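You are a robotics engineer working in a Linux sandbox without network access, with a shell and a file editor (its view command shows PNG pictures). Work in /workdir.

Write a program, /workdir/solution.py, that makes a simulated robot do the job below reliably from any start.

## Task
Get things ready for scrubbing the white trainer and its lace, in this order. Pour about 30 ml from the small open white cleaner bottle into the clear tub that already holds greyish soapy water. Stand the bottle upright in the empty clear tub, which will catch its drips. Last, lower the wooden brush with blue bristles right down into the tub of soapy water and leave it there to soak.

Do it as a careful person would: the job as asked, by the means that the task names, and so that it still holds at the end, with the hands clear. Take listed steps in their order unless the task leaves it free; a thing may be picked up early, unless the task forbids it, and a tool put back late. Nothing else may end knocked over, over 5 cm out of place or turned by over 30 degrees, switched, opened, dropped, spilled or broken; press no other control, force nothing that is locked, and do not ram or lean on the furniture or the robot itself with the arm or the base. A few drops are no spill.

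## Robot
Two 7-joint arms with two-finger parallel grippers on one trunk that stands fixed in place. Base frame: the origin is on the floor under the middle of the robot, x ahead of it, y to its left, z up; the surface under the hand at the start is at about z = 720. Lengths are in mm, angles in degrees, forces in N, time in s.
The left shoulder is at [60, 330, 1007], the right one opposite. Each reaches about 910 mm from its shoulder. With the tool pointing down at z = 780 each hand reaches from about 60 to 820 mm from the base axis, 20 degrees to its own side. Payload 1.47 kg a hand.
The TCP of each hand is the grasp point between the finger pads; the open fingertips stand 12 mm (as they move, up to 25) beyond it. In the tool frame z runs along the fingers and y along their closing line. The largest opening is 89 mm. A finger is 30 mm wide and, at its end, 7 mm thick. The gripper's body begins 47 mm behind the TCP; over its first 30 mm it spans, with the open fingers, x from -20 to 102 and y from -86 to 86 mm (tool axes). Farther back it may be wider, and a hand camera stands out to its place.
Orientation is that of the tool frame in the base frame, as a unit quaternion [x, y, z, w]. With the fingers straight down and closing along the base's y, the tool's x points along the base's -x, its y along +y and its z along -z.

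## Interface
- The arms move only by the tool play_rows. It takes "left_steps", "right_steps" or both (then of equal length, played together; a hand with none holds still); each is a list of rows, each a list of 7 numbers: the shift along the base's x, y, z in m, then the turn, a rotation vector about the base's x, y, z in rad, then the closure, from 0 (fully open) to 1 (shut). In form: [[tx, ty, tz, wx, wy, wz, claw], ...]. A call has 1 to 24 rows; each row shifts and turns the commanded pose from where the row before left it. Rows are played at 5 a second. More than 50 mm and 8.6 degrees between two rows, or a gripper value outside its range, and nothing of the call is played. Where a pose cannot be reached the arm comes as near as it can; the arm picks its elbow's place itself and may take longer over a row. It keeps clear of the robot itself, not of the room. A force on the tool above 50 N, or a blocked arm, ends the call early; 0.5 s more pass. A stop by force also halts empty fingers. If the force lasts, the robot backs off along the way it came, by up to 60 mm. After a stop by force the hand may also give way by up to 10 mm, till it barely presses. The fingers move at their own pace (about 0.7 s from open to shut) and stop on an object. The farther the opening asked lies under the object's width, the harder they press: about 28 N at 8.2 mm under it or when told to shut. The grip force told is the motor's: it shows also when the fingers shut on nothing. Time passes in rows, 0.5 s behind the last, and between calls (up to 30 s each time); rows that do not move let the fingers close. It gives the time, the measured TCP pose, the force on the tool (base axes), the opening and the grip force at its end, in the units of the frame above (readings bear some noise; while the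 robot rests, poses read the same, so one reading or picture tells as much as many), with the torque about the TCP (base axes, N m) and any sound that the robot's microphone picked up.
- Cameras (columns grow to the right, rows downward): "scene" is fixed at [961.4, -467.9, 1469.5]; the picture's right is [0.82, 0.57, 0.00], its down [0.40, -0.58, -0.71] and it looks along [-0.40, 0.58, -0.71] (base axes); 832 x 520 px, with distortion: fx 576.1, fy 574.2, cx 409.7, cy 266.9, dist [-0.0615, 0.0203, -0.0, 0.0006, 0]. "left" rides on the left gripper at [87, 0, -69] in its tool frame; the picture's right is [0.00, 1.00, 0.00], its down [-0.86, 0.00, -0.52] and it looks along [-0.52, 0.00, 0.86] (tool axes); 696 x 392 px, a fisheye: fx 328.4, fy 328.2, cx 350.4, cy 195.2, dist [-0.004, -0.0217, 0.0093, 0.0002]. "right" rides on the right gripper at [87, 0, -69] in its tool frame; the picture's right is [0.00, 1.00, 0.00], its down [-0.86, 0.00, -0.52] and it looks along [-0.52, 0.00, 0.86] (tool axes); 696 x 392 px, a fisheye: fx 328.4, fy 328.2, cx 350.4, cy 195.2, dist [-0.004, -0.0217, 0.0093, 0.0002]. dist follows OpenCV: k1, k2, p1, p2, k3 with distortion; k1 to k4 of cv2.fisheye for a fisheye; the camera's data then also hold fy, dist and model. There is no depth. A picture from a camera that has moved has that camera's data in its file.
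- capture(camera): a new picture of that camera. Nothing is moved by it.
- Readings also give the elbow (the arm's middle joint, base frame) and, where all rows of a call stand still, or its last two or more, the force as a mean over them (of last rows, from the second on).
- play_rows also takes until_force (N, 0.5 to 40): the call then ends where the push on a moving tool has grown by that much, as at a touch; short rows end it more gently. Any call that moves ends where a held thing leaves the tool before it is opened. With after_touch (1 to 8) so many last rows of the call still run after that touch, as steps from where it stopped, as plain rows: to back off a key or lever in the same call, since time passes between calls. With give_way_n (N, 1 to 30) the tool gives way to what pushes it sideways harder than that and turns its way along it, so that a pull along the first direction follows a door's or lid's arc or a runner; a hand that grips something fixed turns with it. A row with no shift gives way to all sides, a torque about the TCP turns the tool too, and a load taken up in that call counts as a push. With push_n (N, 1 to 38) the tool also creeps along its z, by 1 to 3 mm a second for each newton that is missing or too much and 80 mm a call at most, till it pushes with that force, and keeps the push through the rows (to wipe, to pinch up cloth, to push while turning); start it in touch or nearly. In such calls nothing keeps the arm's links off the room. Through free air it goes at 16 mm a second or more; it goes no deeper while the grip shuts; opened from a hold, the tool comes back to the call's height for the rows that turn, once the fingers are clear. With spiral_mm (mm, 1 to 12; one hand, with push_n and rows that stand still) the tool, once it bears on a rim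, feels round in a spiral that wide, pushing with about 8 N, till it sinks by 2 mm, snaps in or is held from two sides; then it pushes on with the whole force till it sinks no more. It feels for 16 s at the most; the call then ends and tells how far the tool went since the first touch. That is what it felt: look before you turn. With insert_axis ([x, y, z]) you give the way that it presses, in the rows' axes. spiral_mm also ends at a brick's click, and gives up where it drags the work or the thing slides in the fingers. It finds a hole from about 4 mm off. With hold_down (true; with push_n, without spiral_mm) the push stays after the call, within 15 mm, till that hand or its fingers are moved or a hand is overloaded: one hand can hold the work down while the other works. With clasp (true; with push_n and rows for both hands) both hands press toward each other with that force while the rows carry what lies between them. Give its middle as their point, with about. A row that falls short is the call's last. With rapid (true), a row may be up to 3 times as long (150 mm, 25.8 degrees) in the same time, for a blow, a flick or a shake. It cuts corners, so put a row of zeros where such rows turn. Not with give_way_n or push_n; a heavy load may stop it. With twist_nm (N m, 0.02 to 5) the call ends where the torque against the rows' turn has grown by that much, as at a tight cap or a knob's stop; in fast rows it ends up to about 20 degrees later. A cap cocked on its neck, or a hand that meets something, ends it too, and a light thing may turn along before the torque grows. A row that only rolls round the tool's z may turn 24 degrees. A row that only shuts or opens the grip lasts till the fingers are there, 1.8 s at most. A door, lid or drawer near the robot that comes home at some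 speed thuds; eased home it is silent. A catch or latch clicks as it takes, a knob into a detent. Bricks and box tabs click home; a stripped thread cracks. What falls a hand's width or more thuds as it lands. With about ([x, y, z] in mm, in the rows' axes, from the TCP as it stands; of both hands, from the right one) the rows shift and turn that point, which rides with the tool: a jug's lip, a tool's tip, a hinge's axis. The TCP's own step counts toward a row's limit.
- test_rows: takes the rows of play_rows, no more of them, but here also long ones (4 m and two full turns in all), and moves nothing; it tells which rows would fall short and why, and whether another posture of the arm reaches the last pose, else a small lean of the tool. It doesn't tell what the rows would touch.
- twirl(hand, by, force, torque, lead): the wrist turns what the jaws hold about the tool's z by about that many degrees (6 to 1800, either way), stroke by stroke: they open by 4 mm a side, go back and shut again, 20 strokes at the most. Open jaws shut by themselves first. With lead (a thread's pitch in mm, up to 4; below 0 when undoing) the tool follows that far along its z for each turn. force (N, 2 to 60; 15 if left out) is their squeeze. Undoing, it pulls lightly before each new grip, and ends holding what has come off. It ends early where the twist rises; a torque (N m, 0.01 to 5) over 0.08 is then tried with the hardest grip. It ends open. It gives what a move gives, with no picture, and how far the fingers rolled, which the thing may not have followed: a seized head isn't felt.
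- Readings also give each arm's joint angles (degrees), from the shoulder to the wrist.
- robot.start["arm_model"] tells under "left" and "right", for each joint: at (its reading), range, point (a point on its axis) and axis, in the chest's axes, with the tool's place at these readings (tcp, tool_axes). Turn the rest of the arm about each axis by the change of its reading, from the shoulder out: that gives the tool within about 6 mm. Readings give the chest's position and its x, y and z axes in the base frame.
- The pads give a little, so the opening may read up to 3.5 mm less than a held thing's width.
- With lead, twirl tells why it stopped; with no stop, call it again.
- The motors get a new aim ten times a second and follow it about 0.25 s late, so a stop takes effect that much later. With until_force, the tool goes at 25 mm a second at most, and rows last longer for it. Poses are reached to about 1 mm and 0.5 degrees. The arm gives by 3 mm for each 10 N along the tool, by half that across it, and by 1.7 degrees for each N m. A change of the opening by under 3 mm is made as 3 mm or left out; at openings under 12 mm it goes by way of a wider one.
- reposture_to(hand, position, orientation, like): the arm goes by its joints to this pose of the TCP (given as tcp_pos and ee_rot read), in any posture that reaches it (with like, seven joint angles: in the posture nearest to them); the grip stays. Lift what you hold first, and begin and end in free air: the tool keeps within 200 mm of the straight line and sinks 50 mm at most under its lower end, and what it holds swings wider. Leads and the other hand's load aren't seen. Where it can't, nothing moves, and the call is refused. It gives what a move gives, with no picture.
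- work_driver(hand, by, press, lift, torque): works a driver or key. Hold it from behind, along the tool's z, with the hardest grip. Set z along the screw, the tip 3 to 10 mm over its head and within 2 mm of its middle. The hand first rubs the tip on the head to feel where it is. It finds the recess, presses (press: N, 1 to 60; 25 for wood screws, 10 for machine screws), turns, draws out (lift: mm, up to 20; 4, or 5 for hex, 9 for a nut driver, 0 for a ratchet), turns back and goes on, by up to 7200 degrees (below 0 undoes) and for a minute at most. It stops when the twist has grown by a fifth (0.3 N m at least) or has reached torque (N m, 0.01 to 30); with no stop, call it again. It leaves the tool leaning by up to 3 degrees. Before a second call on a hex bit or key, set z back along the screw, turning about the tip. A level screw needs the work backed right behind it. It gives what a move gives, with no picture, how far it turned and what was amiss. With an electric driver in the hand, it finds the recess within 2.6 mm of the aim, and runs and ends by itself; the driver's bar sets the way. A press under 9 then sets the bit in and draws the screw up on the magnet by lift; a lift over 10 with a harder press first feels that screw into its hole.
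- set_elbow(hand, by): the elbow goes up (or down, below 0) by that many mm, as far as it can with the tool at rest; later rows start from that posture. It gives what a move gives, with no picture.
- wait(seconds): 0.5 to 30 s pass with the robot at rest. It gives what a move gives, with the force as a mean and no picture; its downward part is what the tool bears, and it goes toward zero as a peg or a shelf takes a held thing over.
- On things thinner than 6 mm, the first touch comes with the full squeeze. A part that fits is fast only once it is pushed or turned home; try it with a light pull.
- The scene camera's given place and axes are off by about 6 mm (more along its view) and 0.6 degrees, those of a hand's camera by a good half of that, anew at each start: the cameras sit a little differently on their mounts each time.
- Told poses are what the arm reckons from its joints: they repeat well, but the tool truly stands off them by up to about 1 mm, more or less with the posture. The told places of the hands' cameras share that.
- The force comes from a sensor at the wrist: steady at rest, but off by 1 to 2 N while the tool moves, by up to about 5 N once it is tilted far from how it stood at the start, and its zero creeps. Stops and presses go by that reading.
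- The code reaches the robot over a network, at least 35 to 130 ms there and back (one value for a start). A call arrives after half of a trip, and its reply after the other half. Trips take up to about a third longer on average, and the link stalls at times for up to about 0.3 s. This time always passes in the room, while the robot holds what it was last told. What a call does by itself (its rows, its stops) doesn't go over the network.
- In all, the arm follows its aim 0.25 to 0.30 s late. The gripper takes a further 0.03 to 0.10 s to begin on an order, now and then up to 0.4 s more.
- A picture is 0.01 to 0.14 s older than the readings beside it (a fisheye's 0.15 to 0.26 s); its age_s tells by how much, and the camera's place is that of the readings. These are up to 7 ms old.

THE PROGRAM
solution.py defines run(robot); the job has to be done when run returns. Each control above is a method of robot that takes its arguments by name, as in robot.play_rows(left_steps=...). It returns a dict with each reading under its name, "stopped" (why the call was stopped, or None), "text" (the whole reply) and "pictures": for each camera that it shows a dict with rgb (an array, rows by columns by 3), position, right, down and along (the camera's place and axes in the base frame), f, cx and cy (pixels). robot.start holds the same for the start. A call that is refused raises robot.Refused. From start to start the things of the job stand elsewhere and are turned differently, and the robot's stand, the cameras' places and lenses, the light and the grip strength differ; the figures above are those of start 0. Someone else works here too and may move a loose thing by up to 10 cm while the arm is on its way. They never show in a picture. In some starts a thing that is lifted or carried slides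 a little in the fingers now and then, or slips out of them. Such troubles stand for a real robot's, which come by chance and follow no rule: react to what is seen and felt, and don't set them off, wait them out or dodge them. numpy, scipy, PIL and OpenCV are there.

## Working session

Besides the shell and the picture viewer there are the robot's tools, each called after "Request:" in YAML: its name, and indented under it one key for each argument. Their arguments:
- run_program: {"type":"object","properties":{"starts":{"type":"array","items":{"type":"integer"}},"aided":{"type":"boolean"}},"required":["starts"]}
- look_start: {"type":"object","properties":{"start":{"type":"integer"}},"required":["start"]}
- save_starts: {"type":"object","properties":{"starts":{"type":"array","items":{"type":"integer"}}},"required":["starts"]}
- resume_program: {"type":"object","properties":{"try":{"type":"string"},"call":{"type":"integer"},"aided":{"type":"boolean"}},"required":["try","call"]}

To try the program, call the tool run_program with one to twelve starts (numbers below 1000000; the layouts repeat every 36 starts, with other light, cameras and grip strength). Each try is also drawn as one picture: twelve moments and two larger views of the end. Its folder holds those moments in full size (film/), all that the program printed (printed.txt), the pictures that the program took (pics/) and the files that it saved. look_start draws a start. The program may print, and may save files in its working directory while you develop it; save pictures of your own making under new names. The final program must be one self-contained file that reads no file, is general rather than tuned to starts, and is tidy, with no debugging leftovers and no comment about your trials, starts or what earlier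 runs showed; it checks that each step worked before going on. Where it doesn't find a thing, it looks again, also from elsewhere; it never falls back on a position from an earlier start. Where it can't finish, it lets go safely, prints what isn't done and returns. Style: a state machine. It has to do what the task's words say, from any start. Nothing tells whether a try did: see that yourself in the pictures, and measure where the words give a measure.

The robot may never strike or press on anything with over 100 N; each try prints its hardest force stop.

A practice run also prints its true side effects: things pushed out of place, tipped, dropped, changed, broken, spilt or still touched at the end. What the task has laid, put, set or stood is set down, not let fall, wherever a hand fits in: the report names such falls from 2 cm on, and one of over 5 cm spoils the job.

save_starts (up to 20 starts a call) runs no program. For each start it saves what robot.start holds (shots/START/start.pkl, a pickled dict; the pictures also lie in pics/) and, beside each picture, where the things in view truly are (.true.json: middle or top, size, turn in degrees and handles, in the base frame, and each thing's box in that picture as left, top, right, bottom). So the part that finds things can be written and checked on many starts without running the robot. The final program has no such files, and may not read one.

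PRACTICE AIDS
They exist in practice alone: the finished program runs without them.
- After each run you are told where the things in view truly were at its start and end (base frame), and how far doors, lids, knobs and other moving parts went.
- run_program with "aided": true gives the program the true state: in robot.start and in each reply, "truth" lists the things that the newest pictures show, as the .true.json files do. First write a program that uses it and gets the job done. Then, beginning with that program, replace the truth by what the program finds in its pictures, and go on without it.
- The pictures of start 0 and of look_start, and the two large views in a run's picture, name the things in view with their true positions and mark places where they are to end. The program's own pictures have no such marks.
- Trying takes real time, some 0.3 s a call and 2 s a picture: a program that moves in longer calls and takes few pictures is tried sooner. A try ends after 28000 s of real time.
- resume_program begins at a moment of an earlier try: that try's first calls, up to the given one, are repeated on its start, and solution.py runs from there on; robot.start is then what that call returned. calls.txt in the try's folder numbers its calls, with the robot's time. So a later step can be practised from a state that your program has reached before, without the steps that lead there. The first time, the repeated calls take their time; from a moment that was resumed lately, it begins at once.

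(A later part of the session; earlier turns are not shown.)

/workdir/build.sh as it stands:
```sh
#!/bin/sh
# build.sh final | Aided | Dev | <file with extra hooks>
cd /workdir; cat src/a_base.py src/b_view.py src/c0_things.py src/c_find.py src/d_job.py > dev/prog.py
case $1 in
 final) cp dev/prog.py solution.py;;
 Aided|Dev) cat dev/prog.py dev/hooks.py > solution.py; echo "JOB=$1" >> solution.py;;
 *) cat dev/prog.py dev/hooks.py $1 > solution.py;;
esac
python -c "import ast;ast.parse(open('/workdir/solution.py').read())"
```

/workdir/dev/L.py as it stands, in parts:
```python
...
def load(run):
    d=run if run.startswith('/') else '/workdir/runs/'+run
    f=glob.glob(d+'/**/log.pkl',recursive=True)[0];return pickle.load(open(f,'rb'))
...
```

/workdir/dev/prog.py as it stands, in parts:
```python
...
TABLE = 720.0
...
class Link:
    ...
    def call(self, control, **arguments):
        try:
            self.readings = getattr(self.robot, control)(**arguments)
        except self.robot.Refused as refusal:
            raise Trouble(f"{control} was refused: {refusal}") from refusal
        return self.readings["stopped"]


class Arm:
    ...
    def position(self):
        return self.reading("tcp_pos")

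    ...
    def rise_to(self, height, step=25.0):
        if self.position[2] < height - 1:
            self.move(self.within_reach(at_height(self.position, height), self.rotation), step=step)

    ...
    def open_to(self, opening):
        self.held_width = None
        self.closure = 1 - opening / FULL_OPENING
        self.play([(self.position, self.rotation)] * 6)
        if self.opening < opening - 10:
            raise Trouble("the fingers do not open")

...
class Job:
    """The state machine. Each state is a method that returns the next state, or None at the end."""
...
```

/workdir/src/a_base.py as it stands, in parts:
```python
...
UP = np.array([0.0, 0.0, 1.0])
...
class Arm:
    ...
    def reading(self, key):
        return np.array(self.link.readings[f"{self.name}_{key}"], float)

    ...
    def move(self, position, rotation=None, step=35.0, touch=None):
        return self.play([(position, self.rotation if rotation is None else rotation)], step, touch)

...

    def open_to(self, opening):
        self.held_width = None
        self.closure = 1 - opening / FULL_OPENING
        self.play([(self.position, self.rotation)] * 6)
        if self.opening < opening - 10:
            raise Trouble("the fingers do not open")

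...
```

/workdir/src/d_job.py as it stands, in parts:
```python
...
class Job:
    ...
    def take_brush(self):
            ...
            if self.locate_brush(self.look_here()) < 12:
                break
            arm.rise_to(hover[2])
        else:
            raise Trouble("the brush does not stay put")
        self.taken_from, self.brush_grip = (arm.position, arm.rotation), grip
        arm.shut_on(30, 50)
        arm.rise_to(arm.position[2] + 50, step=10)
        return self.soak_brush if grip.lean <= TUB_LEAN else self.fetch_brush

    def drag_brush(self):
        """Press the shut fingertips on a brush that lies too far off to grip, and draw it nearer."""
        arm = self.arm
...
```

Request:
resume_program:
  try: "051_start1132"
  call: 123

```text
start 1132: the program ran to its end; ended at 209 s after 2 calls; force stops 0; side effects: spilled 4 ml or g; something was spilt; picture: runs/053_start1132/film.png
truly, at the start (base frame, mm): white cleaner bottle middle [759.0, -49.0, 777.0], turned 45.0 degrees; right plastic tub middle [594.0, 15.0, 751.0], turned 95.0 degrees; left plastic tub middle [700.0, -160.0, 751.0], turned -90.0 degrees; blue scrubbing brush middle [866.0, 137.0, 737.0], turned 106.0 degrees; purple toothbrush middle [624.0, 161.0, 728.0], turned 40.0 degrees; black suede brush middle [680.0, 259.0, 730.0], turned -20.0 degrees; white shoelace middle [605.0, 429.0, 735.0]
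truly, at the end (base frame, mm): white cleaner bottle middle [701.0, -162.0, 781.0], turned 52.0 degrees; right plastic tub middle [606.0, 15.0, 751.0], turned 94.0 degrees; left plastic tub middle [700.0, -160.0, 751.0], turned -90.0 degrees; blue scrubbing brush middle [606.0, 9.0, 741.0], turned -167.0 degrees; purple toothbrush middle [624.0, 161.0, 728.0], turned 40.0 degrees; black suede brush middle [680.0, 259.0, 730.0], turned -20.0 degrees; white bottle cap middle [950.0, -30.0, 734.0], turned -90.0 degrees; sponge middle [780.0, -330.0, 736.0]; red cloth middle [789.0, 354.0, 733.0], its own corners [[621.0, 359.0, 743.0], [802.0, 344.0, 725.0], [881.0, 437.0, 723.0], [838.0, 363.0, 773.0]], 45% lying open; white shoelace middle [605.0, 429.0, 735.0]; black polishing block middle [973.0, -177.0, 742.0], turned -94.0 degrees
start 208.7 [592.3  11.7 884.7] 51.6 [-0.1, 0.5, -0.6] [-0.06, -0.03, -0.03] [37.9, 25.6, -5.2, 100.6, -10.6, 42.7, 46.1] None
t: 208.7
left_tcp_pos: [592.3, 11.7, 884.7]
left_ee_rot: [0.99, 0.048, 0.13, -0.007]
left_contact_force: [-0.1, 0.5, -0.6]
left_ft_torque: [-0.06, -0.03, -0.03]
left_grip_width: 51.6
left_grasp_force: 0.1
left_joint angles: [37.9, 25.6, -5.2, 100.6, -10.6, 42.7, 46.1]
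left_elbow: [200.1, 227.0, 1248.9]
right_tcp_pos: [469.7, -399.8, 1039.9]
right_ee_rot: [0.92, 0.08, 0.381, -0.033]
right_contact_force: [-0.4, -0.1, -0.1]
right_ft_torque: [0.02, -0.06, -0.01]
right_grip_width: 57.6
right_grasp_force: 0.1
right_joint angles: [15.4, -43.7, -30.6, 157.5, -8.3, 19.7, -19.0]
right_elbow: [-96.0, -40
```

```bash
cd /workdir && ls runs/053_start1132/film runs/053_start1132/pics runs/052_start1132/pics; cat > dev/x14.py <<'E'
def run(robot):
    j=Job(robot);a=j.arms[0];a.closure=1-51.6/89
    def rep(t):
        r=j.link.readings;print(t,r['t'],np.round(a.position,1),a.opening,r['left_contact_force'],r['left_ft_torque'],r['stopped']);robot.capture(camera='scene');robot.capture(camera='left')
    rep('start')
    a.rise_to(a.position[2]+50,step=10);rep('up50')
    a.rise_to(TABLE+165,step=10);rep('up')
E
./build.sh dev/x14.py
```

```text
runs/052_start1132/pics:
148_scene.json
148_scene.png
149_left.json
149_left.png
151_scene.json
151_scene.png
152_left.json
152_left.png
154_scene.json
154_scene.png
155_left.json
155_left.png
157_scene.json
157_scene.png
158_left.json
158_left.png
160_scene.json
160_scene.png
161_left.json
161_left.png
163_scene.json
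163_scene.png
164_left.json
164_left.png
166_scene.json
166_scene.png
167_left.json
167_left.png
169_scene.json
169_scene.png
170_left.json
170_left.png

runs/053_start1132/film:
00_201s.png
01_201s.png
02_201s.png
03_209s.png
04_209s.png
05_209s.png
06_209s.png
07_209s.png
08_209s.png
09_209s.png
10_209s.png
11_209s.png

runs/053_start1132/pics:
151_scene.json
151_scene.png
152_left.json
152_left.png
```

Request:
resume_program:
  try: "051_start1132"
  call: 122

```text
start 1132: the program ran to its end; ended at 210 s after 8 calls; force stops 0; side effects: spilled 6 ml or g; something was spilt; picture: runs/054_start1132/film.png
truly, at the start (base frame, mm): white cleaner bottle middle [759.0, -49.0, 777.0], turned 45.0 degrees; right plastic tub middle [594.0, 15.0, 751.0], turned 95.0 degrees; left plastic tub middle [700.0, -160.0, 751.0], turned -90.0 degrees; blue scrubbing brush middle [866.0, 137.0, 737.0], turned 106.0 degrees; purple toothbrush middle [624.0, 161.0, 728.0], turned 40.0 degrees; black suede brush middle [680.0, 259.0, 730.0], turned -20.0 degrees; white shoelace middle [605.0, 429.0, 735.0]
truly, at the end (base frame, mm): white cleaner bottle middle [701.0, -162.0, 781.0], turned 52.0 degrees; right plastic tub middle [595.0, 22.0, 751.0], turned 97.0 degrees; left plastic tub middle [700.0, -160.0, 751.0], turned -90.0 degrees; blue scrubbing brush middle [600.0, 27.0, 742.0], turned -176.0 degrees; purple toothbrush middle [624.0, 161.0, 728.0], turned 40.0 degrees; black suede brush middle [680.0, 259.0, 730.0], turned -20.0 degrees; white bottle cap middle [950.0, -30.0, 734.0], turned -90.0 degrees; sponge middle [780.0, -330.0, 736.0]; red cloth middle [789.0, 354.0, 733.0], its own corners [[621.0, 359.0, 743.0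], [802.0, 344.0, 725.0], [881.0, 437.0, 723.0], [838.0, 363.0, 773.0]], 45% lying open; white shoelace middle [605.0, 429.0, 735.0]; black polishing block middle [973.0, -177.0, 742.0], turned -94.0 degrees
start 205.4 [592.7  11.6 759.4] 51.6 [-0.1, 0.7, -0.6] [-0.09, -0.04, -0.04] None
up50 207.3 [592.   11.6 808.6] 51.6 [-0.2, 0.6, -0.8] [-0.07, -0.05, -0.03] None
up 209.8 [592.   11.6 884.9] 51.6 [-0.1, 0.5, -0.5] [-0.06, -0.04, -0.03] None
```

```bash
cd /workdir && ls runs/054_start1132/pics && python - <<'E'
import cv2,glob,numpy as np
fs=sorted(glob.glob('runs/054_start1132/pics/*_left.png'));ss=sorted(glob.glob('runs/054_start1132/pics/*_scene.png'))
rows=[]
for f,s in zip(fs,ss):
    a=cv2.imread(f);b=cv2.imread(s)
    rows.append(np.hstack([a,cv2.resize(b[100:296,330:678],(696,392),interpolation=cv2.INTER_CUBIC)]))
cv2.imwrite('view/r054.png',np.vstack(rows))
E
```

```text
150_scene.json
150_scene.png
151_left.json
151_left.png
153_scene.json
153_scene.png
154_left.json
154_left.png
156_scene.json
156_scene.png
157_left.json
157_left.png
```

View /workdir/view/r054.png

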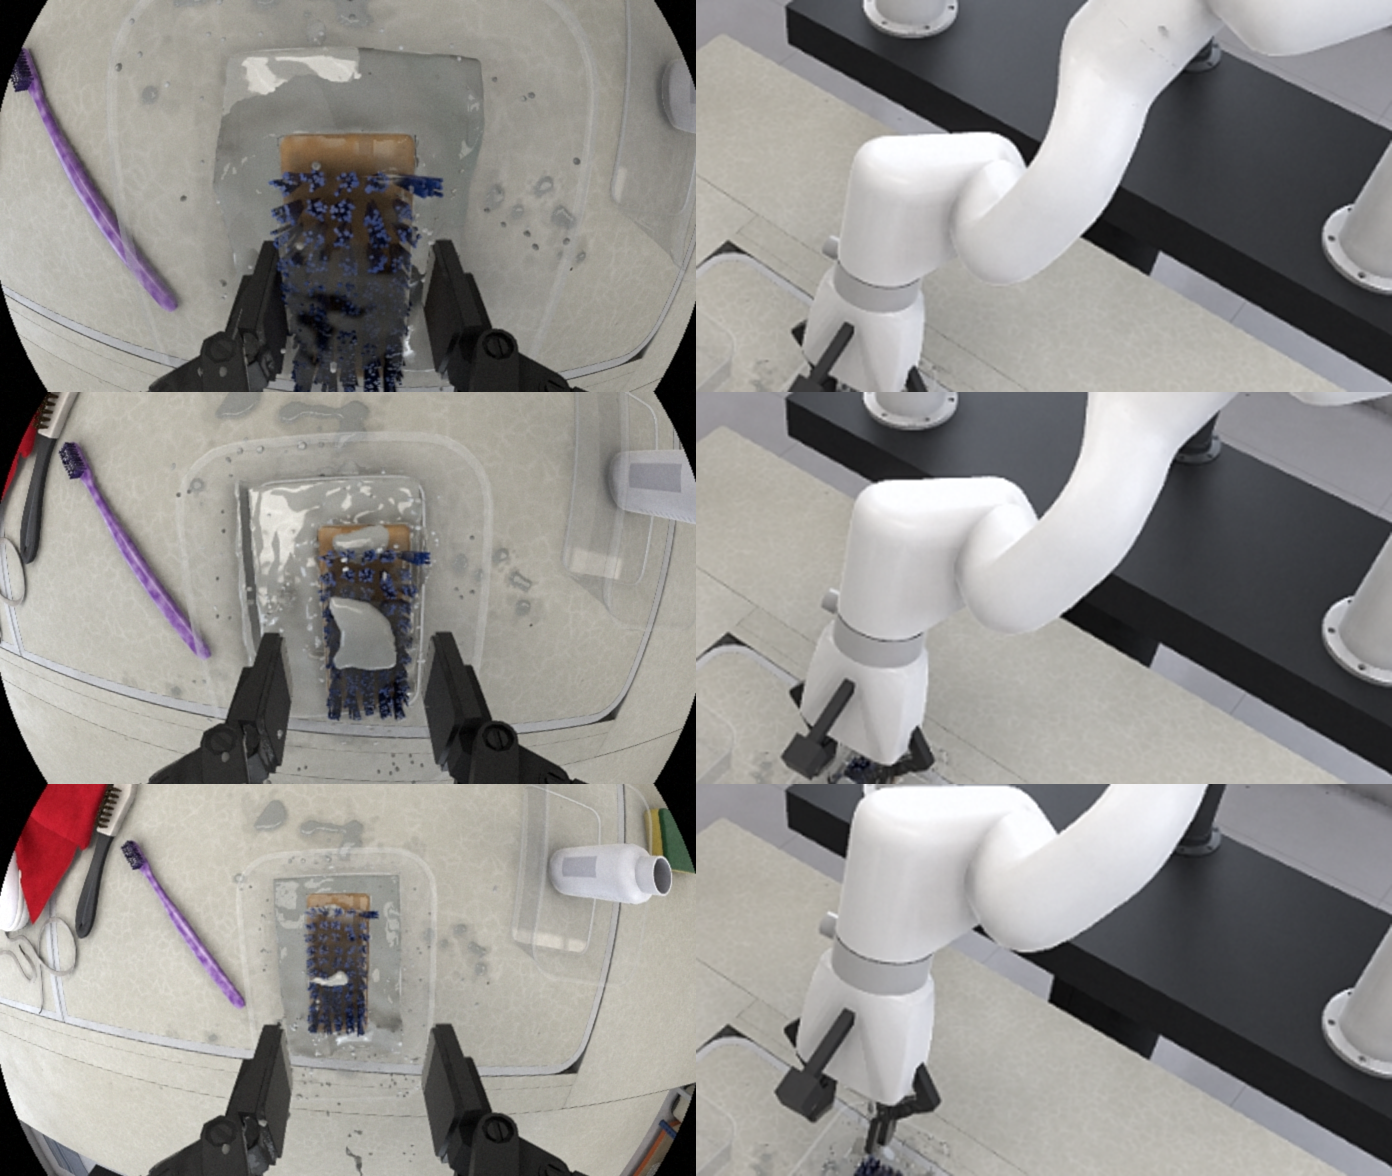

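```bash
cd /workdir && python - <<'E'
import cv2,glob,numpy as np
fs=['runs/051_start1132/pics/134_left.png']+sorted(glob.glob('runs/052_start1132/pics/*_left.png'))[:3]+['runs/054_start1132/pics/151_left.png','runs/051_start1132/pics/142_left.png']
im=[cv2.imread(f) for f in fs]
cv2.imwrite('view/r054.png',np.vstack([np.hstack(im[i:i+2]) for i in (0,2,4)]))
E
```

```text
(no output)
```

View /workdir/view/r054.png

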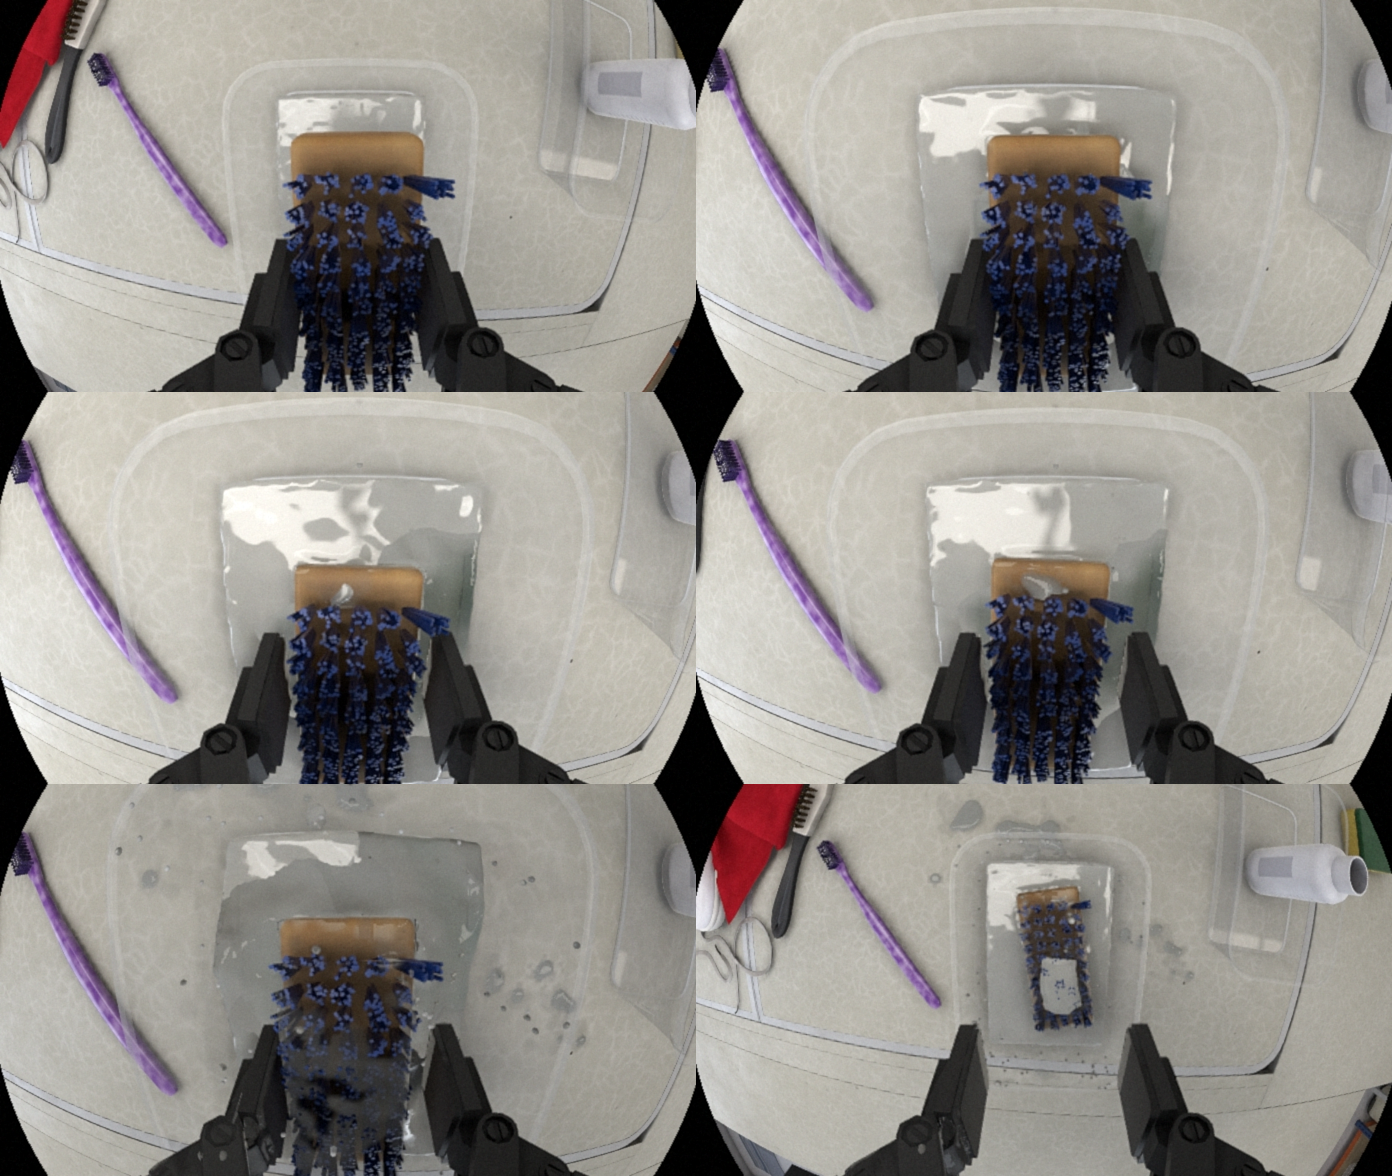

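```bash
cd /workdir; cat > dev/x15.py <<'E'
import time
def run(robot):
    j=Job(robot);a=j.arms[0];a.closure=1
    def rep(t):
        r=j.link.readings;print(t,r['t'],np.round(a.position,1),a.opening,r['left_contact_force'],r['left_ft_torque'],r['stopped']);robot.capture(camera='left')
    a.open_to(a.opening+8);rep('open')
    a.rise_to(TABLE+165,step=10);rep('up')
E
./build.sh dev/x15.py
```

```text
(no output)
```

Request:
resume_program:
  try: "051_start1132"
  call: 121

```text
start 1132: the program ran to its end; ended at 209 s after 4 calls; force stops 0; side effects: spilled 4 ml or g; something was spilt; picture: runs/055_start1132/film.png
truly, at the start (base frame, mm): white cleaner bottle middle [759.0, -49.0, 777.0], turned 45.0 degrees; right plastic tub middle [594.0, 15.0, 751.0], turned 95.0 degrees; left plastic tub middle [700.0, -160.0, 751.0], turned -90.0 degrees; blue scrubbing brush middle [866.0, 137.0, 737.0], turned 106.0 degrees; purple toothbrush middle [624.0, 161.0, 728.0], turned 40.0 degrees; black suede brush middle [680.0, 259.0, 730.0], turned -20.0 degrees; white shoelace middle [605.0, 429.0, 735.0]
truly, at the end (base frame, mm): white cleaner bottle middle [701.0, -162.0, 781.0], turned 52.0 degrees; right plastic tub middle [603.0, 16.0, 751.0], turned 91.0 degrees; left plastic tub middle [700.0, -160.0, 751.0], turned -90.0 degrees; blue scrubbing brush middle [613.0, 29.0, 742.0], turned -178.0 degrees; purple toothbrush middle [624.0, 161.0, 728.0], turned 40.0 degrees; black suede brush middle [680.0, 259.0, 730.0], turned -20.0 degrees; white bottle cap middle [950.0, -30.0, 734.0], turned -90.0 degrees; sponge middle [780.0, -330.0, 736.0]; red cloth middle [789.0, 354.0, 733.0], its own corners [[621.0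, 359.0, 743.0], [802.0, 344.0, 725.0], [881.0, 437.0, 723.0], [838.0, 363.0, 773.0]], 45% lying open; white shoelace middle [605.0, 429.0, 735.0]; black polishing block middle [973.0, -177.0, 742.0], turned -94.0 degrees
open 205.4 [592.7  11.6 759.4] 51.6 [-0.2, 0.6, -0.5] [-0.08, -0.05, -0.04] None
up 208.8 [592.2  11.1 884.8] 51.6 [0.1, 0.5, -0.5] [-0.07, -0.01, -0.03] None
```

```bash
cd /workdir && cat > dev/x15.py <<'E'
import time
def run(robot):
    j=Job(robot);a=j.arms[0];a.closure=1
    def rep(t):
        r=j.link.readings;print(t,r['t'],np.round(a.position,1),a.opening,r['left_contact_force'],r['left_ft_torque'],r['stopped']);robot.capture(camera='left')
    j.link.call('wait',seconds=1.5)
    a.open_to(a.opening+8);rep('open')
    a.rise_to(TABLE+165,step=10);rep('up')
E
./build.sh dev/x15.py
```

```text
(no output)
```

Request:
resume_program:
  try: "051_start1132"
  call: 121

```text
start 1132: the program ran to its end; ended at 211 s after 5 calls; force stops 0; side effects: none; picture: runs/056_start1132/film.png
truly, at the start (base frame, mm): white cleaner bottle middle [759.0, -49.0, 777.0], turned 45.0 degrees; right plastic tub middle [594.0, 15.0, 751.0], turned 95.0 degrees; left plastic tub middle [700.0, -160.0, 751.0], turned -90.0 degrees; blue scrubbing brush middle [866.0, 137.0, 737.0], turned 106.0 degrees; purple toothbrush middle [624.0, 161.0, 728.0], turned 40.0 degrees; black suede brush middle [680.0, 259.0, 730.0], turned -20.0 degrees; white shoelace middle [605.0, 429.0, 735.0]
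truly, at the end (base frame, mm): white cleaner bottle middle [701.0, -162.0, 781.0], turned 52.0 degrees; right plastic tub middle [594.0, 14.0, 751.0], turned 95.0 degrees; left plastic tub middle [700.0, -160.0, 751.0], turned -90.0 degrees; blue scrubbing brush middle [598.0, 11.0, 741.0], turned -168.0 degrees; purple toothbrush middle [624.0, 161.0, 728.0], turned 40.0 degrees; black suede brush middle [680.0, 259.0, 730.0], turned -20.0 degrees; white bottle cap middle [950.0, -30.0, 734.0], turned -90.0 degrees; sponge middle [780.0, -330.0, 736.0]; red cloth middle [789.0, 354.0, 733.0], its own corners [[621.0, 359.0, 743.0], [802.0, 344.0, 725.0], [881.0, 437.0, 723.0], [838.0, 363.0, 773.0]], 45% lying open; white shoelace middle [605.0, 429.0, 735.0]; black polishing block middle [973.0, -177.0, 742.0], turned -94.0 degrees
open 207.5 [592.7  11.5 759.4] 51.6 [-0.1, 0.5, -0.4] [-0.07, -0.03, -0.03] None
up 210.9 [591.8  11.3 885.8] 51.6 [0.0, 0.8, -0.8] [-0.1, -0.04, -0.04] None
```

```bash
cd /workdir && python - <<'E'
import cv2,glob,numpy as np
fs=sorted(glob.glob('runs/055_start1132/pics/*_left.png'))+sorted(glob.glob('runs/056_start1132/pics/*_left.png'))
im=[cv2.imread(f) for f in fs]
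cv2.imwrite('view/r054.png',np.vstack([np.hstack(im[i:i+2]) for i in (0,2)]))
E
ls runs/039_start1092; ls runs | wc -l
```

```text
calls.txt
film
film.png
pics
printed.txt
solution.py
237
```

View /workdir/view/r054.png

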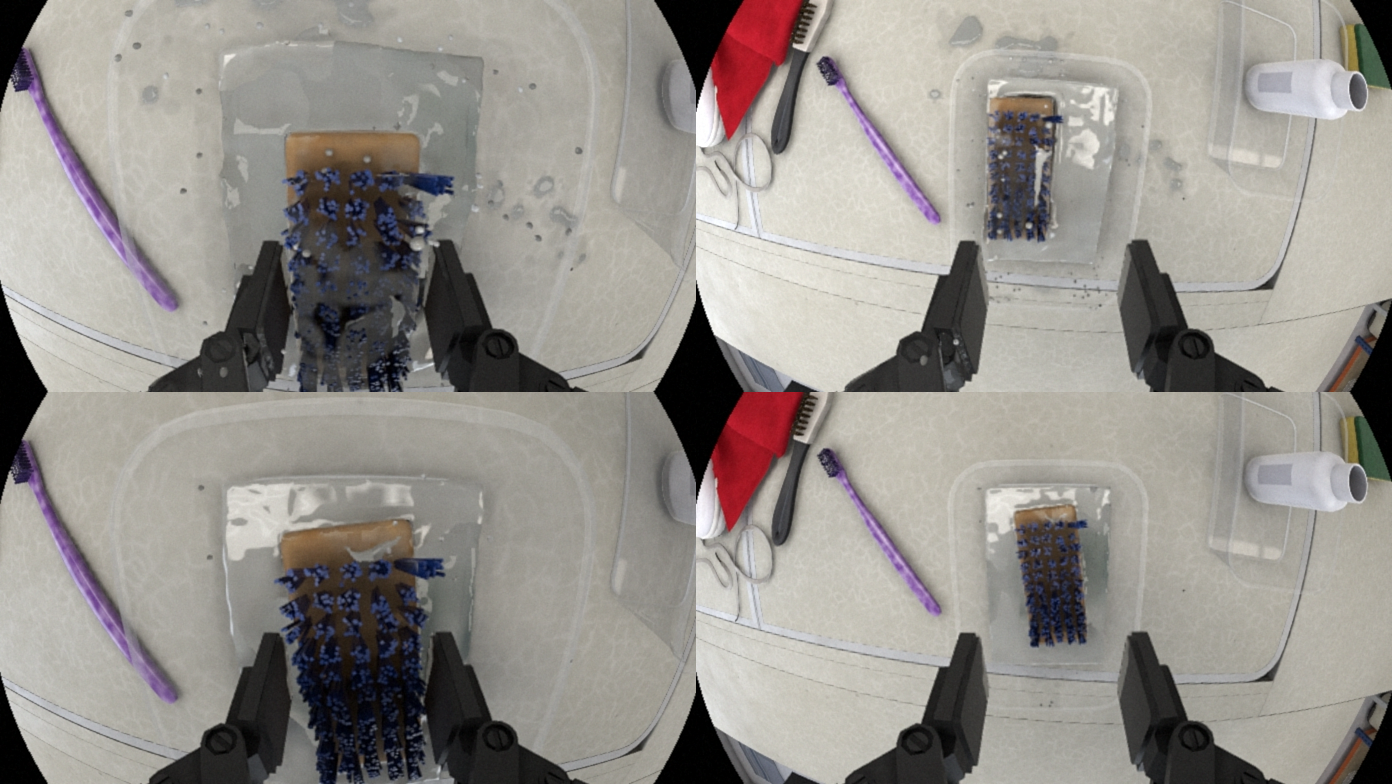

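```bash
cd /workdir && python - <<'E'
import cv2,glob,numpy as np,re
runs=sorted(glob.glob('runs/044_*')+glob.glob('runs/051_*'))
t=[]
for r in runs:
    fs=sorted(glob.glob(r+'/pics/*_left.png')+glob.glob(r+'/pics/*_right.png'),key=lambda f:int(f.split('/')[-1].split('_')[0]))
    im=cv2.imread(fs[-1])[30:340,215:485].copy()
    cv2.putText(im,r[-4:],(4,16),0,0.55,(0,0,255),2);t.append(im)
cv2.imwrite('view/r054.png',np.vstack([np.hstack(t[i:i+6]) for i in range(0,24,6)]))
E
```

```text
(no output)
```

View /workdir/view/r054.png

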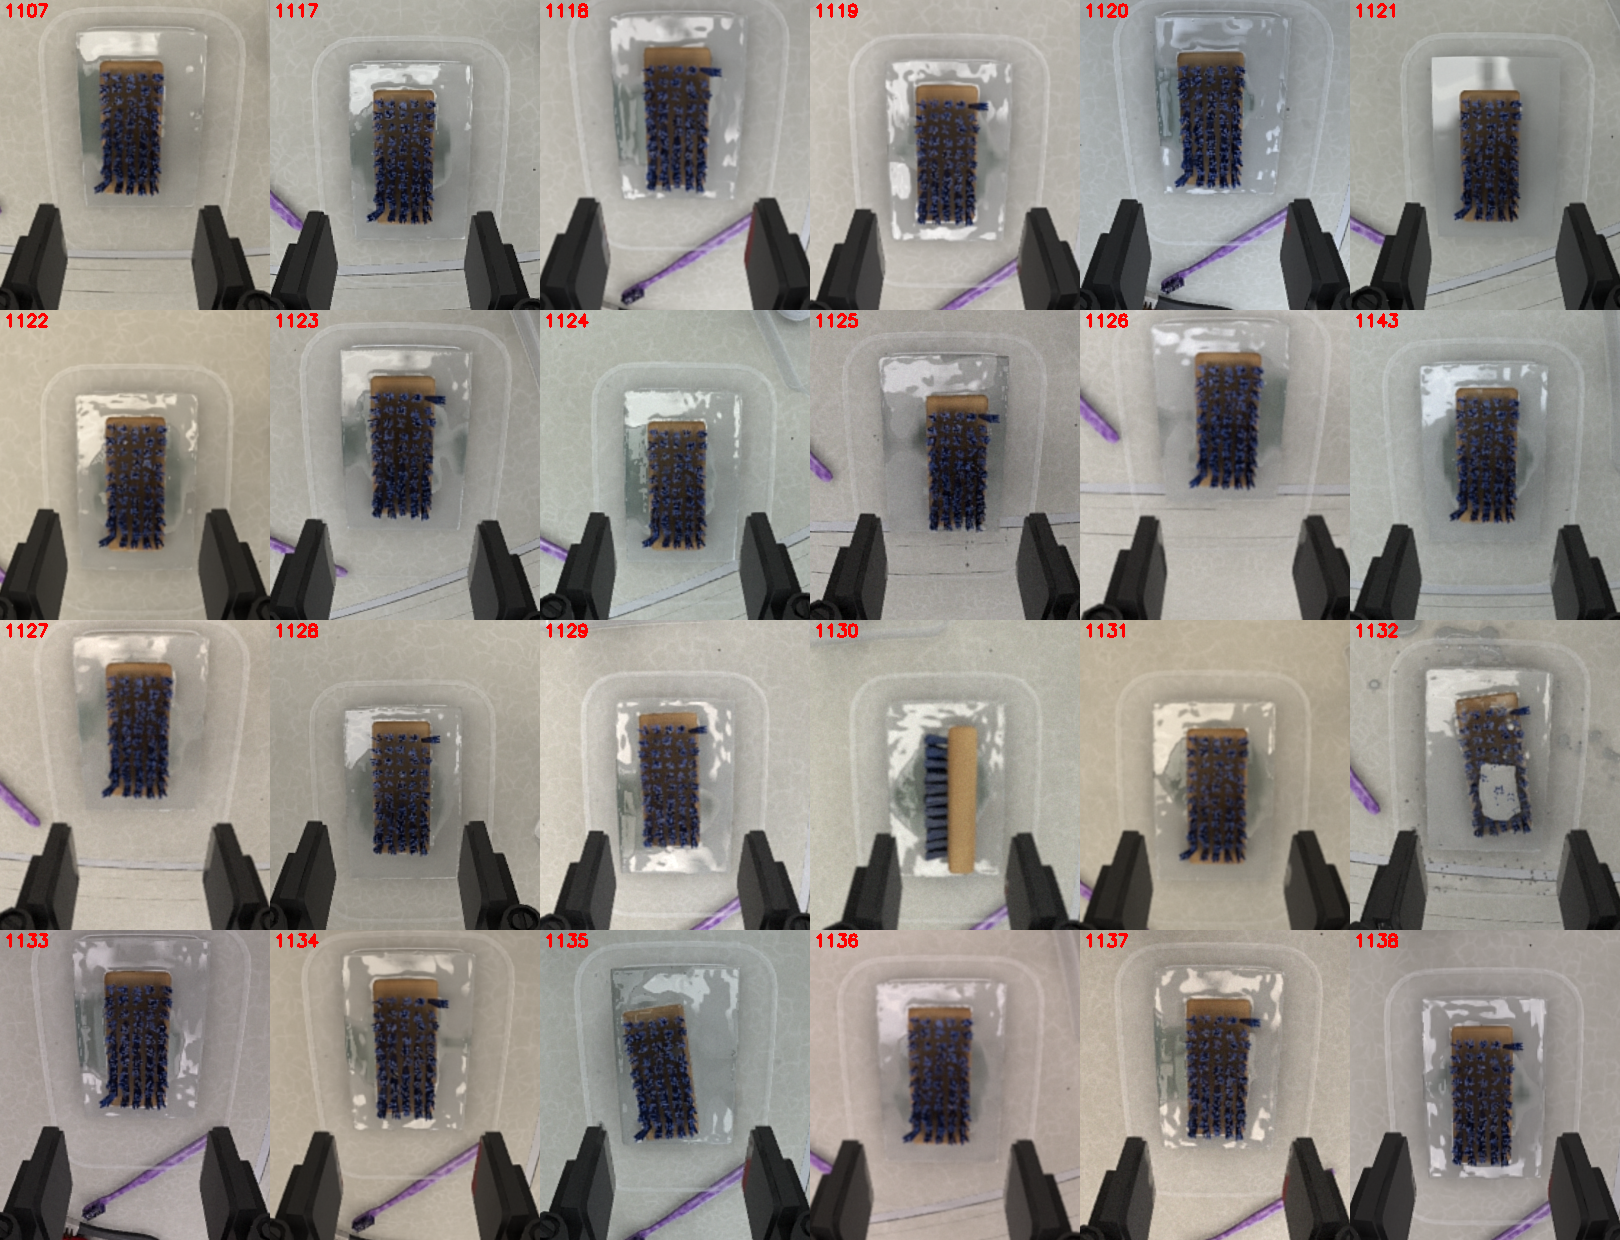

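```bash
cd /workdir && python - <<'E'
import cv2,glob,numpy as np,re,json
t=[]
for r in ['051_start1132','044_start1125','051_start1135','051_start1128','044_start1123']:
    fs=sorted(glob.glob('runs/'+r+'/pics/*_left.png')+glob.glob('runs/'+r+'/pics/*_right.png'),key=lambda f:int(f.split('/')[-1].split('_')[0]))
    row=[]
    for f in fs[-4:-1]:
        im=cv2.imread(f)[60:392,220:480].copy();d=json.load(open(f[:-3]+'json'))
        c=d.get('camera',d)
        print(r,f[-12:],c.get('position'),np.round(c.get('along'),3))
        cv2.putText(im,r[-4:],(4,16),0,0.55,(0,0,255),2);row.append(im)
    t.append(np.vstack(row))
cv2.imwrite('view/r054.png',np.hstack(t))
E
```

```text
051_start1132 123_left.png [873.7, 125.7, 842.1] [-0.268  0.071 -0.961]
051_start1132 130_left.png [657.2, 17.6, 993.7] [-0.276 -0.026 -0.961]
051_start1132 134_left.png [657.3, 17.4, 928.5] [-0.275 -0.026 -0.961]
044_start1125 097_left.png [863.1, 166.0, 833.8] [-0.372 -0.042 -0.927]
044_start1125 105_left.png [605.5, 0.8, 986.5] [-0.372  0.008 -0.928]
044_start1125 109_left.png [605.4, 0.5, 920.2] [-0.377  0.013 -0.926]
051_start1135 144_left.png [843.3, 133.3, 832.4] [-0.283  0.241 -0.928]
051_start1135 151_left.png [581.3, -62.5, 984.8] [ 0.005  0.376 -0.927]
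051_start1135 155_left.png [581.8, -63.0, 919.7] [ 0.005  0.376 -0.927]
051_start1128 144_left.png [835.0, 122.9, 847.7] [-0.083  0.157 -0.984]
051_start1128 151_left.png [666.7, 4.0, 1000.7] [-0.17  -0.041 -0.985]
051_start1128 155_left.png [666.1, 3.3, 936.4] [-0.169 -0.042 -0.985]
044_start1123 094_left.png [868.3, 174.9, 832.5] [-0.377 -0.011 -0.926]
044_start1123 102_left.png [664.2, 19.5, 984.9] [-0.341  0.16  -0.926]
044_start1123 106_left.png [663.9, 20.1, 920.3] [-0.341  0.16  -0.926]
```

View /workdir/view/r054.png

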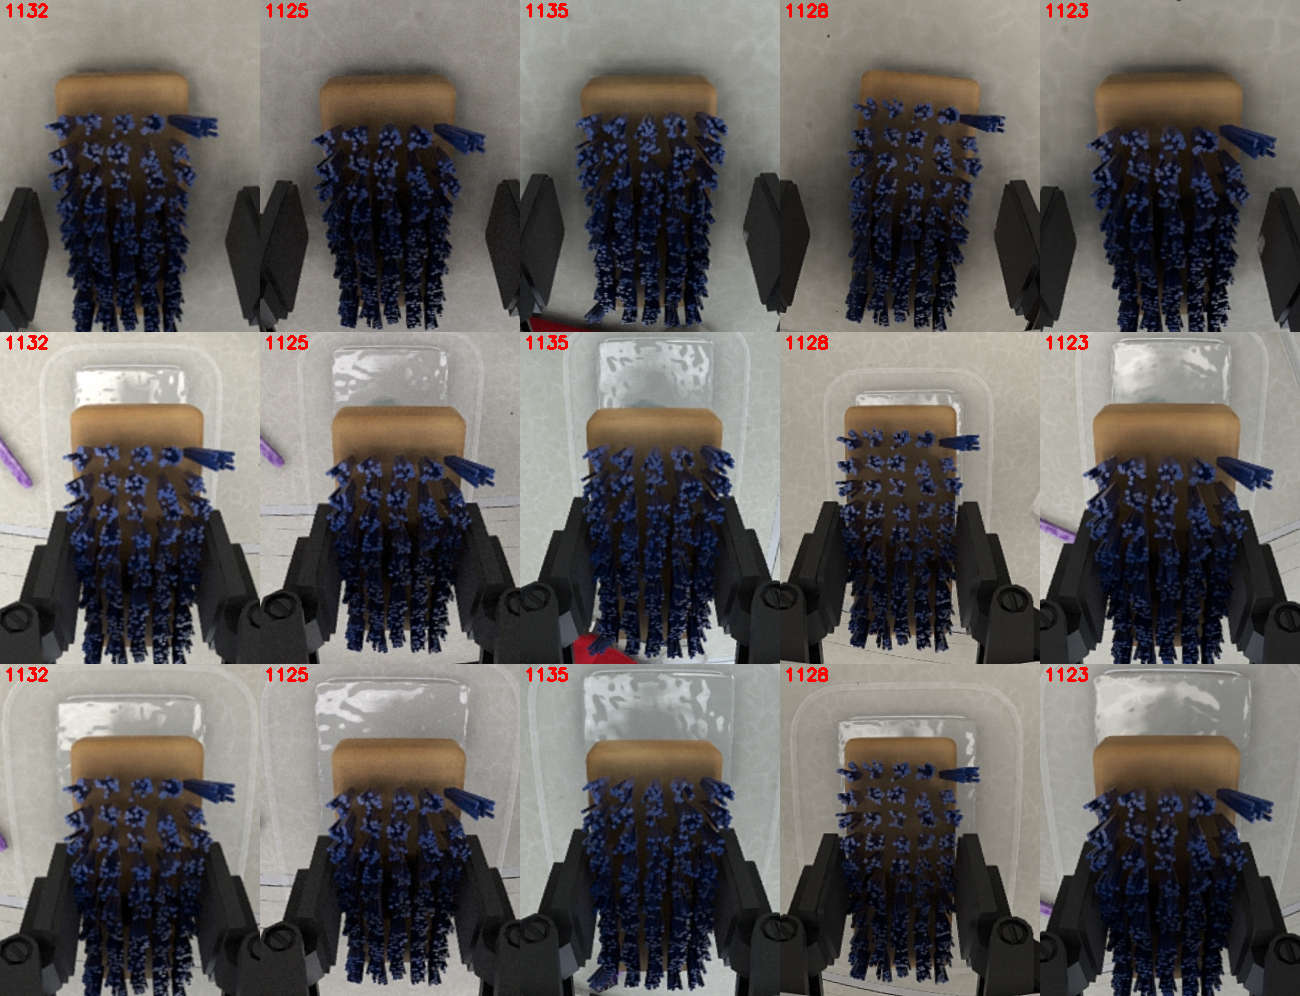

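```bash
cd /workdir && python - <<'E'
import glob,pickle,numpy as np,sys
for f in sorted(glob.glob('runs/*/log.pkl')):
    try: log,moves,d=pickle.load(open(f,'rb'))
    except Exception as e: continue
    idx=[i for i,m in enumerate(moves) if 'soak_brush' in m[1] and 'lower_onto' in m[1]]
    g=[i for i,m in enumerate(moves) if 'take_brush' in m[1] and 'shut_on' in m[1]]
    if not idx or not g: continue
    i=idx[-1];g=[k for k in g if k<i][-1]
    h='left' if moves[g][2]['left_grasp_force']>5 else 'right'
    P=lambda k:moves[k][2][h+'_tcp_pos'];F=lambda k:moves[k][2][h+'_contact_force']
    print(f[5:19],'dz %.1f'%(P(i)[2]-P(g)[2]),'n',len(idx),'F hover',F(idx[0]-1),'down',F(i),'open',F(i+1),'dz open %.1f'%(P(i+1)[2]-P(g)[2]),(moves[i][2]['stopped'] or '')[:18],'T',moves[i][2][h+'_ft_torque'])
E
```

```text
013_start36/lo dz 3.9 n 2 F hover [-0.3, 0.0, -0.5] down [-0.6, -0.1, 0.6] open [-0.4, -0.2, 0.1] dz open 3.9 stopped in row 10  T [-0.02, -0.08, -0.01]
013_start39/lo dz 7.9 n 2 F hover [-0.4, 0.3, -0.2] down [0.0, 0.1, 0.0] open [0.1, 0.1, -0.3] dz open 7.7 stopped in row 7 ( T [-0.03, 0.0, 0.01]
013_start68/lo dz 3.6 n 2 F hover [0.1, 0.2, -0.8] down [0.1, 0.1, 0.2] open [-0.1, 0.3, -0.1] dz open 3.4 stopped in row 10  T [-0.02, 0.05, 0.01]
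013_start71/lo dz 9.7 n 2 F hover [-0.1, 0.1, -0.5] down [0.3, 0.0, 0.5] open [-0.2, 0.0, -0.6] dz open 9.5 stopped in row 7 ( T [-0.04, 0.07, 0.01]
015_start37/lo dz 4.3 n 2 F hover [0.4, -0.1, -1.0] down [-0.2, 0.0, 0.2] open [0.2, -0.1, -0.6] dz open 4.0 stopped in row 8 ( T [-0.01, -0.09, 0.01]
015_start38/lo dz 3.8 n 2 F hover [0.2, -0.2, -0.6] down [-0.2, 0.3, 1.0] open [-0.3, -0.2, 0.6] dz open 3.8 stopped in row 10  T [0.0, -0.01, -0.01]
015_start40/lo dz 4.7 n 2 F hover [-0.2, -0.1, -0.5] down [0.0, -0.3, -0.4] open [-0.1, -0.2, 0.4] dz open 4.7 stopped in row 10  T [0.04, 0.0, -0.01]
015_start41/lo dz 9.8 n 2 F hover [-0.1, -0.2, 0.0] down [0.0, -0.3, -0.2] open [0.0, -0.3, 0.3] dz open 9.8 stopped in row 7 ( T [0.05, 0.01, 0.01]
015_start42/lo dz 4.8 n 2 F hover [0.2, -0.5, -0.7] down [0.1, -0.3, 0.4] open [0.3, -0.1, 0.3] dz open 4.8 stopped in row 9 ( T [0.01, -0.01, 0.0]
015_start43/lo dz 10.9 n 2 F hover [-0.4, -0.3, -1.0] down [-0.5, 0.2, 0.2] open [-0.3, 0.1, -0.1] dz open 10.9 stopped in row 7 ( T [0.03, -0.01, 0.01]
015_start44/lo dz 5.1 n 2 F hover [0.2, -0.3, -0.8] down [0.2, -0.2, 0.2] open [0.1, -0.2, -0.2] dz open 4.9 stopped in row 9 ( T [-0.02, -0.03, 0.0]
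015_start45/lo dz 3.7 n 2 F hover [0.1, 0.1, -0.7] down [-0.4, -0.3, 0.6] open [-0.1, -0.1, 0.0] dz open 3.7 stopped in row 10  T [-0.01, 0.01, 0.0]
015_start46/lo dz 4.9 n 2 F hover [0.6, 0.2, 0.2] down [0.5, 0.0, 1.2] open [0.6, 0.0, 0.9] dz open 4.9 stopped in row 11  T [0.02, 0.16, 0.0]
015_start47/lo dz 7.0 n 2 F hover [0.2, 0.1, -0.5] down [0.1, -0.1, 0.7] open [-0.1, -0.4, 0.3] dz open 6.9 stopped in row 9 ( T [-0.04, -0.06, -0.01]
015_start48/lo dz 4.2 n 2 F hover [-0.5, -0.5, 0.1] down [-0.1, -0.2, 0.4] open [-0.3, 0.0, 0.3] dz open 4.0 stopped in row 10  T [0.01, -0.04, 0.01]
015_start49/lo dz 3.7 n 2 F hover [0.0, -0.3, -1.1] down [0.6, 0.0, 0.3] open [0.4, 0.1, -0.1] dz open 3.7 stopped in row 9 ( T [-0.03, 0.02, 0.01]
016_start50/lo dz 4.4 n 2 F hover [0.2, -0.2, -0.5] down [0.1, -0.5, 0.6] open [0.1, -0.4, 0.3] dz open 4.4 stopped in row 9 ( T [0.01, -0.02, 0.02]
016_start51/lo dz 7.4 n 2 F hover [0.0, 0.3, -0.3] down [-0.2, 0.3, 0.2] open [0.0, 0.2, 0.3] dz open 8.4 stopped in row 7 ( T [-0.06, 0.0, 0.0]
016_start52/lo dz 4.3 n 2 F hover [0.4, -0.5, -1.0] down [0.1, -0.3, 0.5] open [-0.4, -0.1, 0.4] dz open 4.3 stopped in row 10  T [0.0, 0.0, 0.0]
016_start53/lo dz 4.2 n 2 F hover [0.1, 0.0, -0.6] down [0.1, -0.3, 0.5] open [0.1, 0.1, 0.2] dz open 4.2 stopped in row 11  T [0.01, 0.02, 0.0]
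016_start54/lo dz 4.1 n 2 F hover [0.5, -0.1, -0.8] down [0.1, -0.1, 0.3] open [0.5, -0.2, 0.0] dz open 4.2 stopped in row 10  T [-0.05, 0.06, -0.01]
016_start55/lo dz 4.0 n 2 F hover [-0.4, -0.3, -0.5] down [-0.5, -0.1, 0.5] open [-0.4, 0.1, 0.5] dz open 4.0 stopped in row 10  T [0.03, -0.05, 0.01]
018_start56/lo dz 3.9 n 2 F hover [-0.4, 0.3, -0.3] down [-0.5, 0.2, 1.1] open [-0.4, 0.1, 0.5] dz open 3.9 stopped in row 9 ( T [-0.01, 0.0, 0.01]
018_start57/lo dz 4.1 n 2 F hover [-0.2, -0.1, -1.1] down [0.3, 0.0, 0.2] open [0.0, 0.1, -0.1] dz open 4.3 stopped in row 9 ( T [-0.07, 0.0, 0.01]
018_start58/lo dz 3.9 n 2 F hover [0.3, -0.1, -0.7] down [0.0, -0.5, 0.0] open [0.0, -0.4, -0.2] dz open 3.9 stopped in row 9 ( T [-0.02, 0.07, -0.03]
018_start59/lo dz 13.4 n 2 F hover [0.0, -0.1, -0.7] down [0.2, -0.4, 0.6] open [0.0, -0.3, 0.1] dz open 13.4 stopped in row 5 ( T [0.08, -0.03, -0.01]
018_start60/lo dz 3.9 n 2 F hover [0.3, -0.4, -0.5] down [-0.1, -0.2, 0.4] open [0.1, -0.2, 0.4] dz open 3.9 stopped in row 10  T [0.03, 0.0, 0.0]
018_start61/lo dz 6.3 n 2 F hover [0.4, -0.4, -0.8] down [0.4, 0.0, 0.1] open [0.5, -0.3, -0.4] dz open 6.2 stopped in row 9 ( T [-0.02, 0.05, -0.03]
018_start62/lo dz 9.6 n 2 F hover [0.3, -0.4, -0.4] down [0.4, -0.4, 0.1] open [0.3, -0.2, 0.2] dz open 9.7 stopped in row 7 ( T [0.07, 0.03, -0.01]
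019_start62/lo dz 4.4 n 2 F hover [0.2, -0.2, -0.9] down [0.1, -0.3, 0.4] open [0.3, -0.2, 0.1] dz open 4.3 stopped in row 10  T [-0.04, 0.01, -0.02]
019_start63/lo dz 6.3 n 2 F hover [-0.2, 0.1, -0.8] down [-0.2, 0.2, 0.4] open [-0.2, 0.0, -0.1] dz open 6.3 stopped in row 8 ( T [-0.07, -0.05, -0.01]
019_start64/lo dz 9.8 n 2 F hover [-0.7, 0.3, -0.7] down [-0.4, -0.1, 0.2] open [-0.6, 0.1, -0.2] dz open 9.8 stopped in row 7 ( T [0.01, -0.11, 0.03]
019_start65/lo dz 3.9 n 2 F hover [0.1, 0.2, -0.8] down [0.2, 0.0, 0.4] open [0.1, -0.1, -0.3] dz open 3.9 stopped in row 9 ( T [-0.01, 0.07, 0.0]
019_start66/lo dz 4.1 n 2 F hover [-0.1, 0.2, -0.7] down [-0.2, 0.2, 0.4] open [0.1, 0.2, 0.0] dz open 4.1 stopped in row 10  T [-0.04, -0.04, 0.02]
019_start67/lo dz 4.2 n 2 F hover [-0.3, 0.0, -1.1] down [-0.3, 0.2, 0.2] open [-0.2, -0.1, -0.1] dz open 4.4 stopped in row 9 ( T [-0.05, -0.04, 0.03]
019_start69/lo dz 10.7 n 2 F hover [-0.1, -0.6, -0.9] down [-0.3, -0.8, -0.1] open [-0.4, -0.7, -0.4] dz open 10.7 stopped in row 7 ( T [0.15, -0.11, -0.01]
019_start70/lo dz 3.8 n 2 F hover [0.3, 0.2, -0.8] down [0.4, 0.0, 0.1] open [0.2, 0.0, 0.0] dz open 3.8 stopped in row 10  T [-0.05, 0.06, 0.01]
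023_start1004/ dz 3.8 n 2 F hover [-0.1, 0.4, -0.2] down [0.5, 0.3, 0.4] open [0.0, 0.0, 0.2] dz open 3.8 stopped in row 10  T [-0.03, 0.05, 0.01]
023_start104/l dz 3.9 n 2 F hover [-0.3, 0.1, -0.4] down [-0.3, -0.1, 0.1] open [-0.3, 0.1, 0.1] dz open 3.8 stopped in row 9 ( T [0.01, -0.05, 0.0]
023_start68/lo dz 3.8 n 2 F hover [0.2, 0.4, -0.8] down [0.1, 0.1, -0.1] open [0.4, -0.1, -0.4] dz open 3.8 stopped in row 10  T [-0.01, 0.03, 0.0]
```

```bash
cd /workdir
python - <<'E'
p='src/a_base.py';s=open(p).read()
s=s.replace('''    def open_to(self, opening):''','''    def settle(self):
        """Go on down till the load sinks no more, since water that pushes back can feel like the floor."""
        for _ in range(6):
            height = self.position[2]
            self.move(self.position - 10 * UP, step=1.5, touch=4)
            if self.position[2] > height - 1:
                break
        self.link.call("wait", seconds=1.5)

    def open_to(self, opening):''')
open(p,'w').write(s)
p='src/d_job.py';s=open(p).read()
s=s.replace('''            return self.soak_brush
        self.brush = place
''','''            return self.soak_brush
        arm.settle()
        self.brush = place
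''')
open(p,'w').write(s)
E
cat > dev/x15.py <<'E'
import time
def run(robot):
    j=Job(robot);a=max(j.arms,key=lambda a:a.reading('grasp_force'));a.closure=1;n=a.name
    def rep(t,pic=True):
        r=j.link.readings;print(t,r['t'],np.round(a.position,1),a.opening,r[n+'_contact_force'],r[n+'_ft_torque'],(r['stopped'] or '')[:20])
        if pic: robot.capture(camera=n)
    rep('start',False)
    call=j.link.call
    def c(control,**k):
        s=call(control,**k);rep(control,False);return s
    j.link.call=c
    a.settle()
    j.link.call=call
    a.open_to(a.opening+8);rep('open')
    a.rise_to(TABLE+165,step=10);rep('up')
E
./build.sh dev/x15.py
```

```text
(no output)
```

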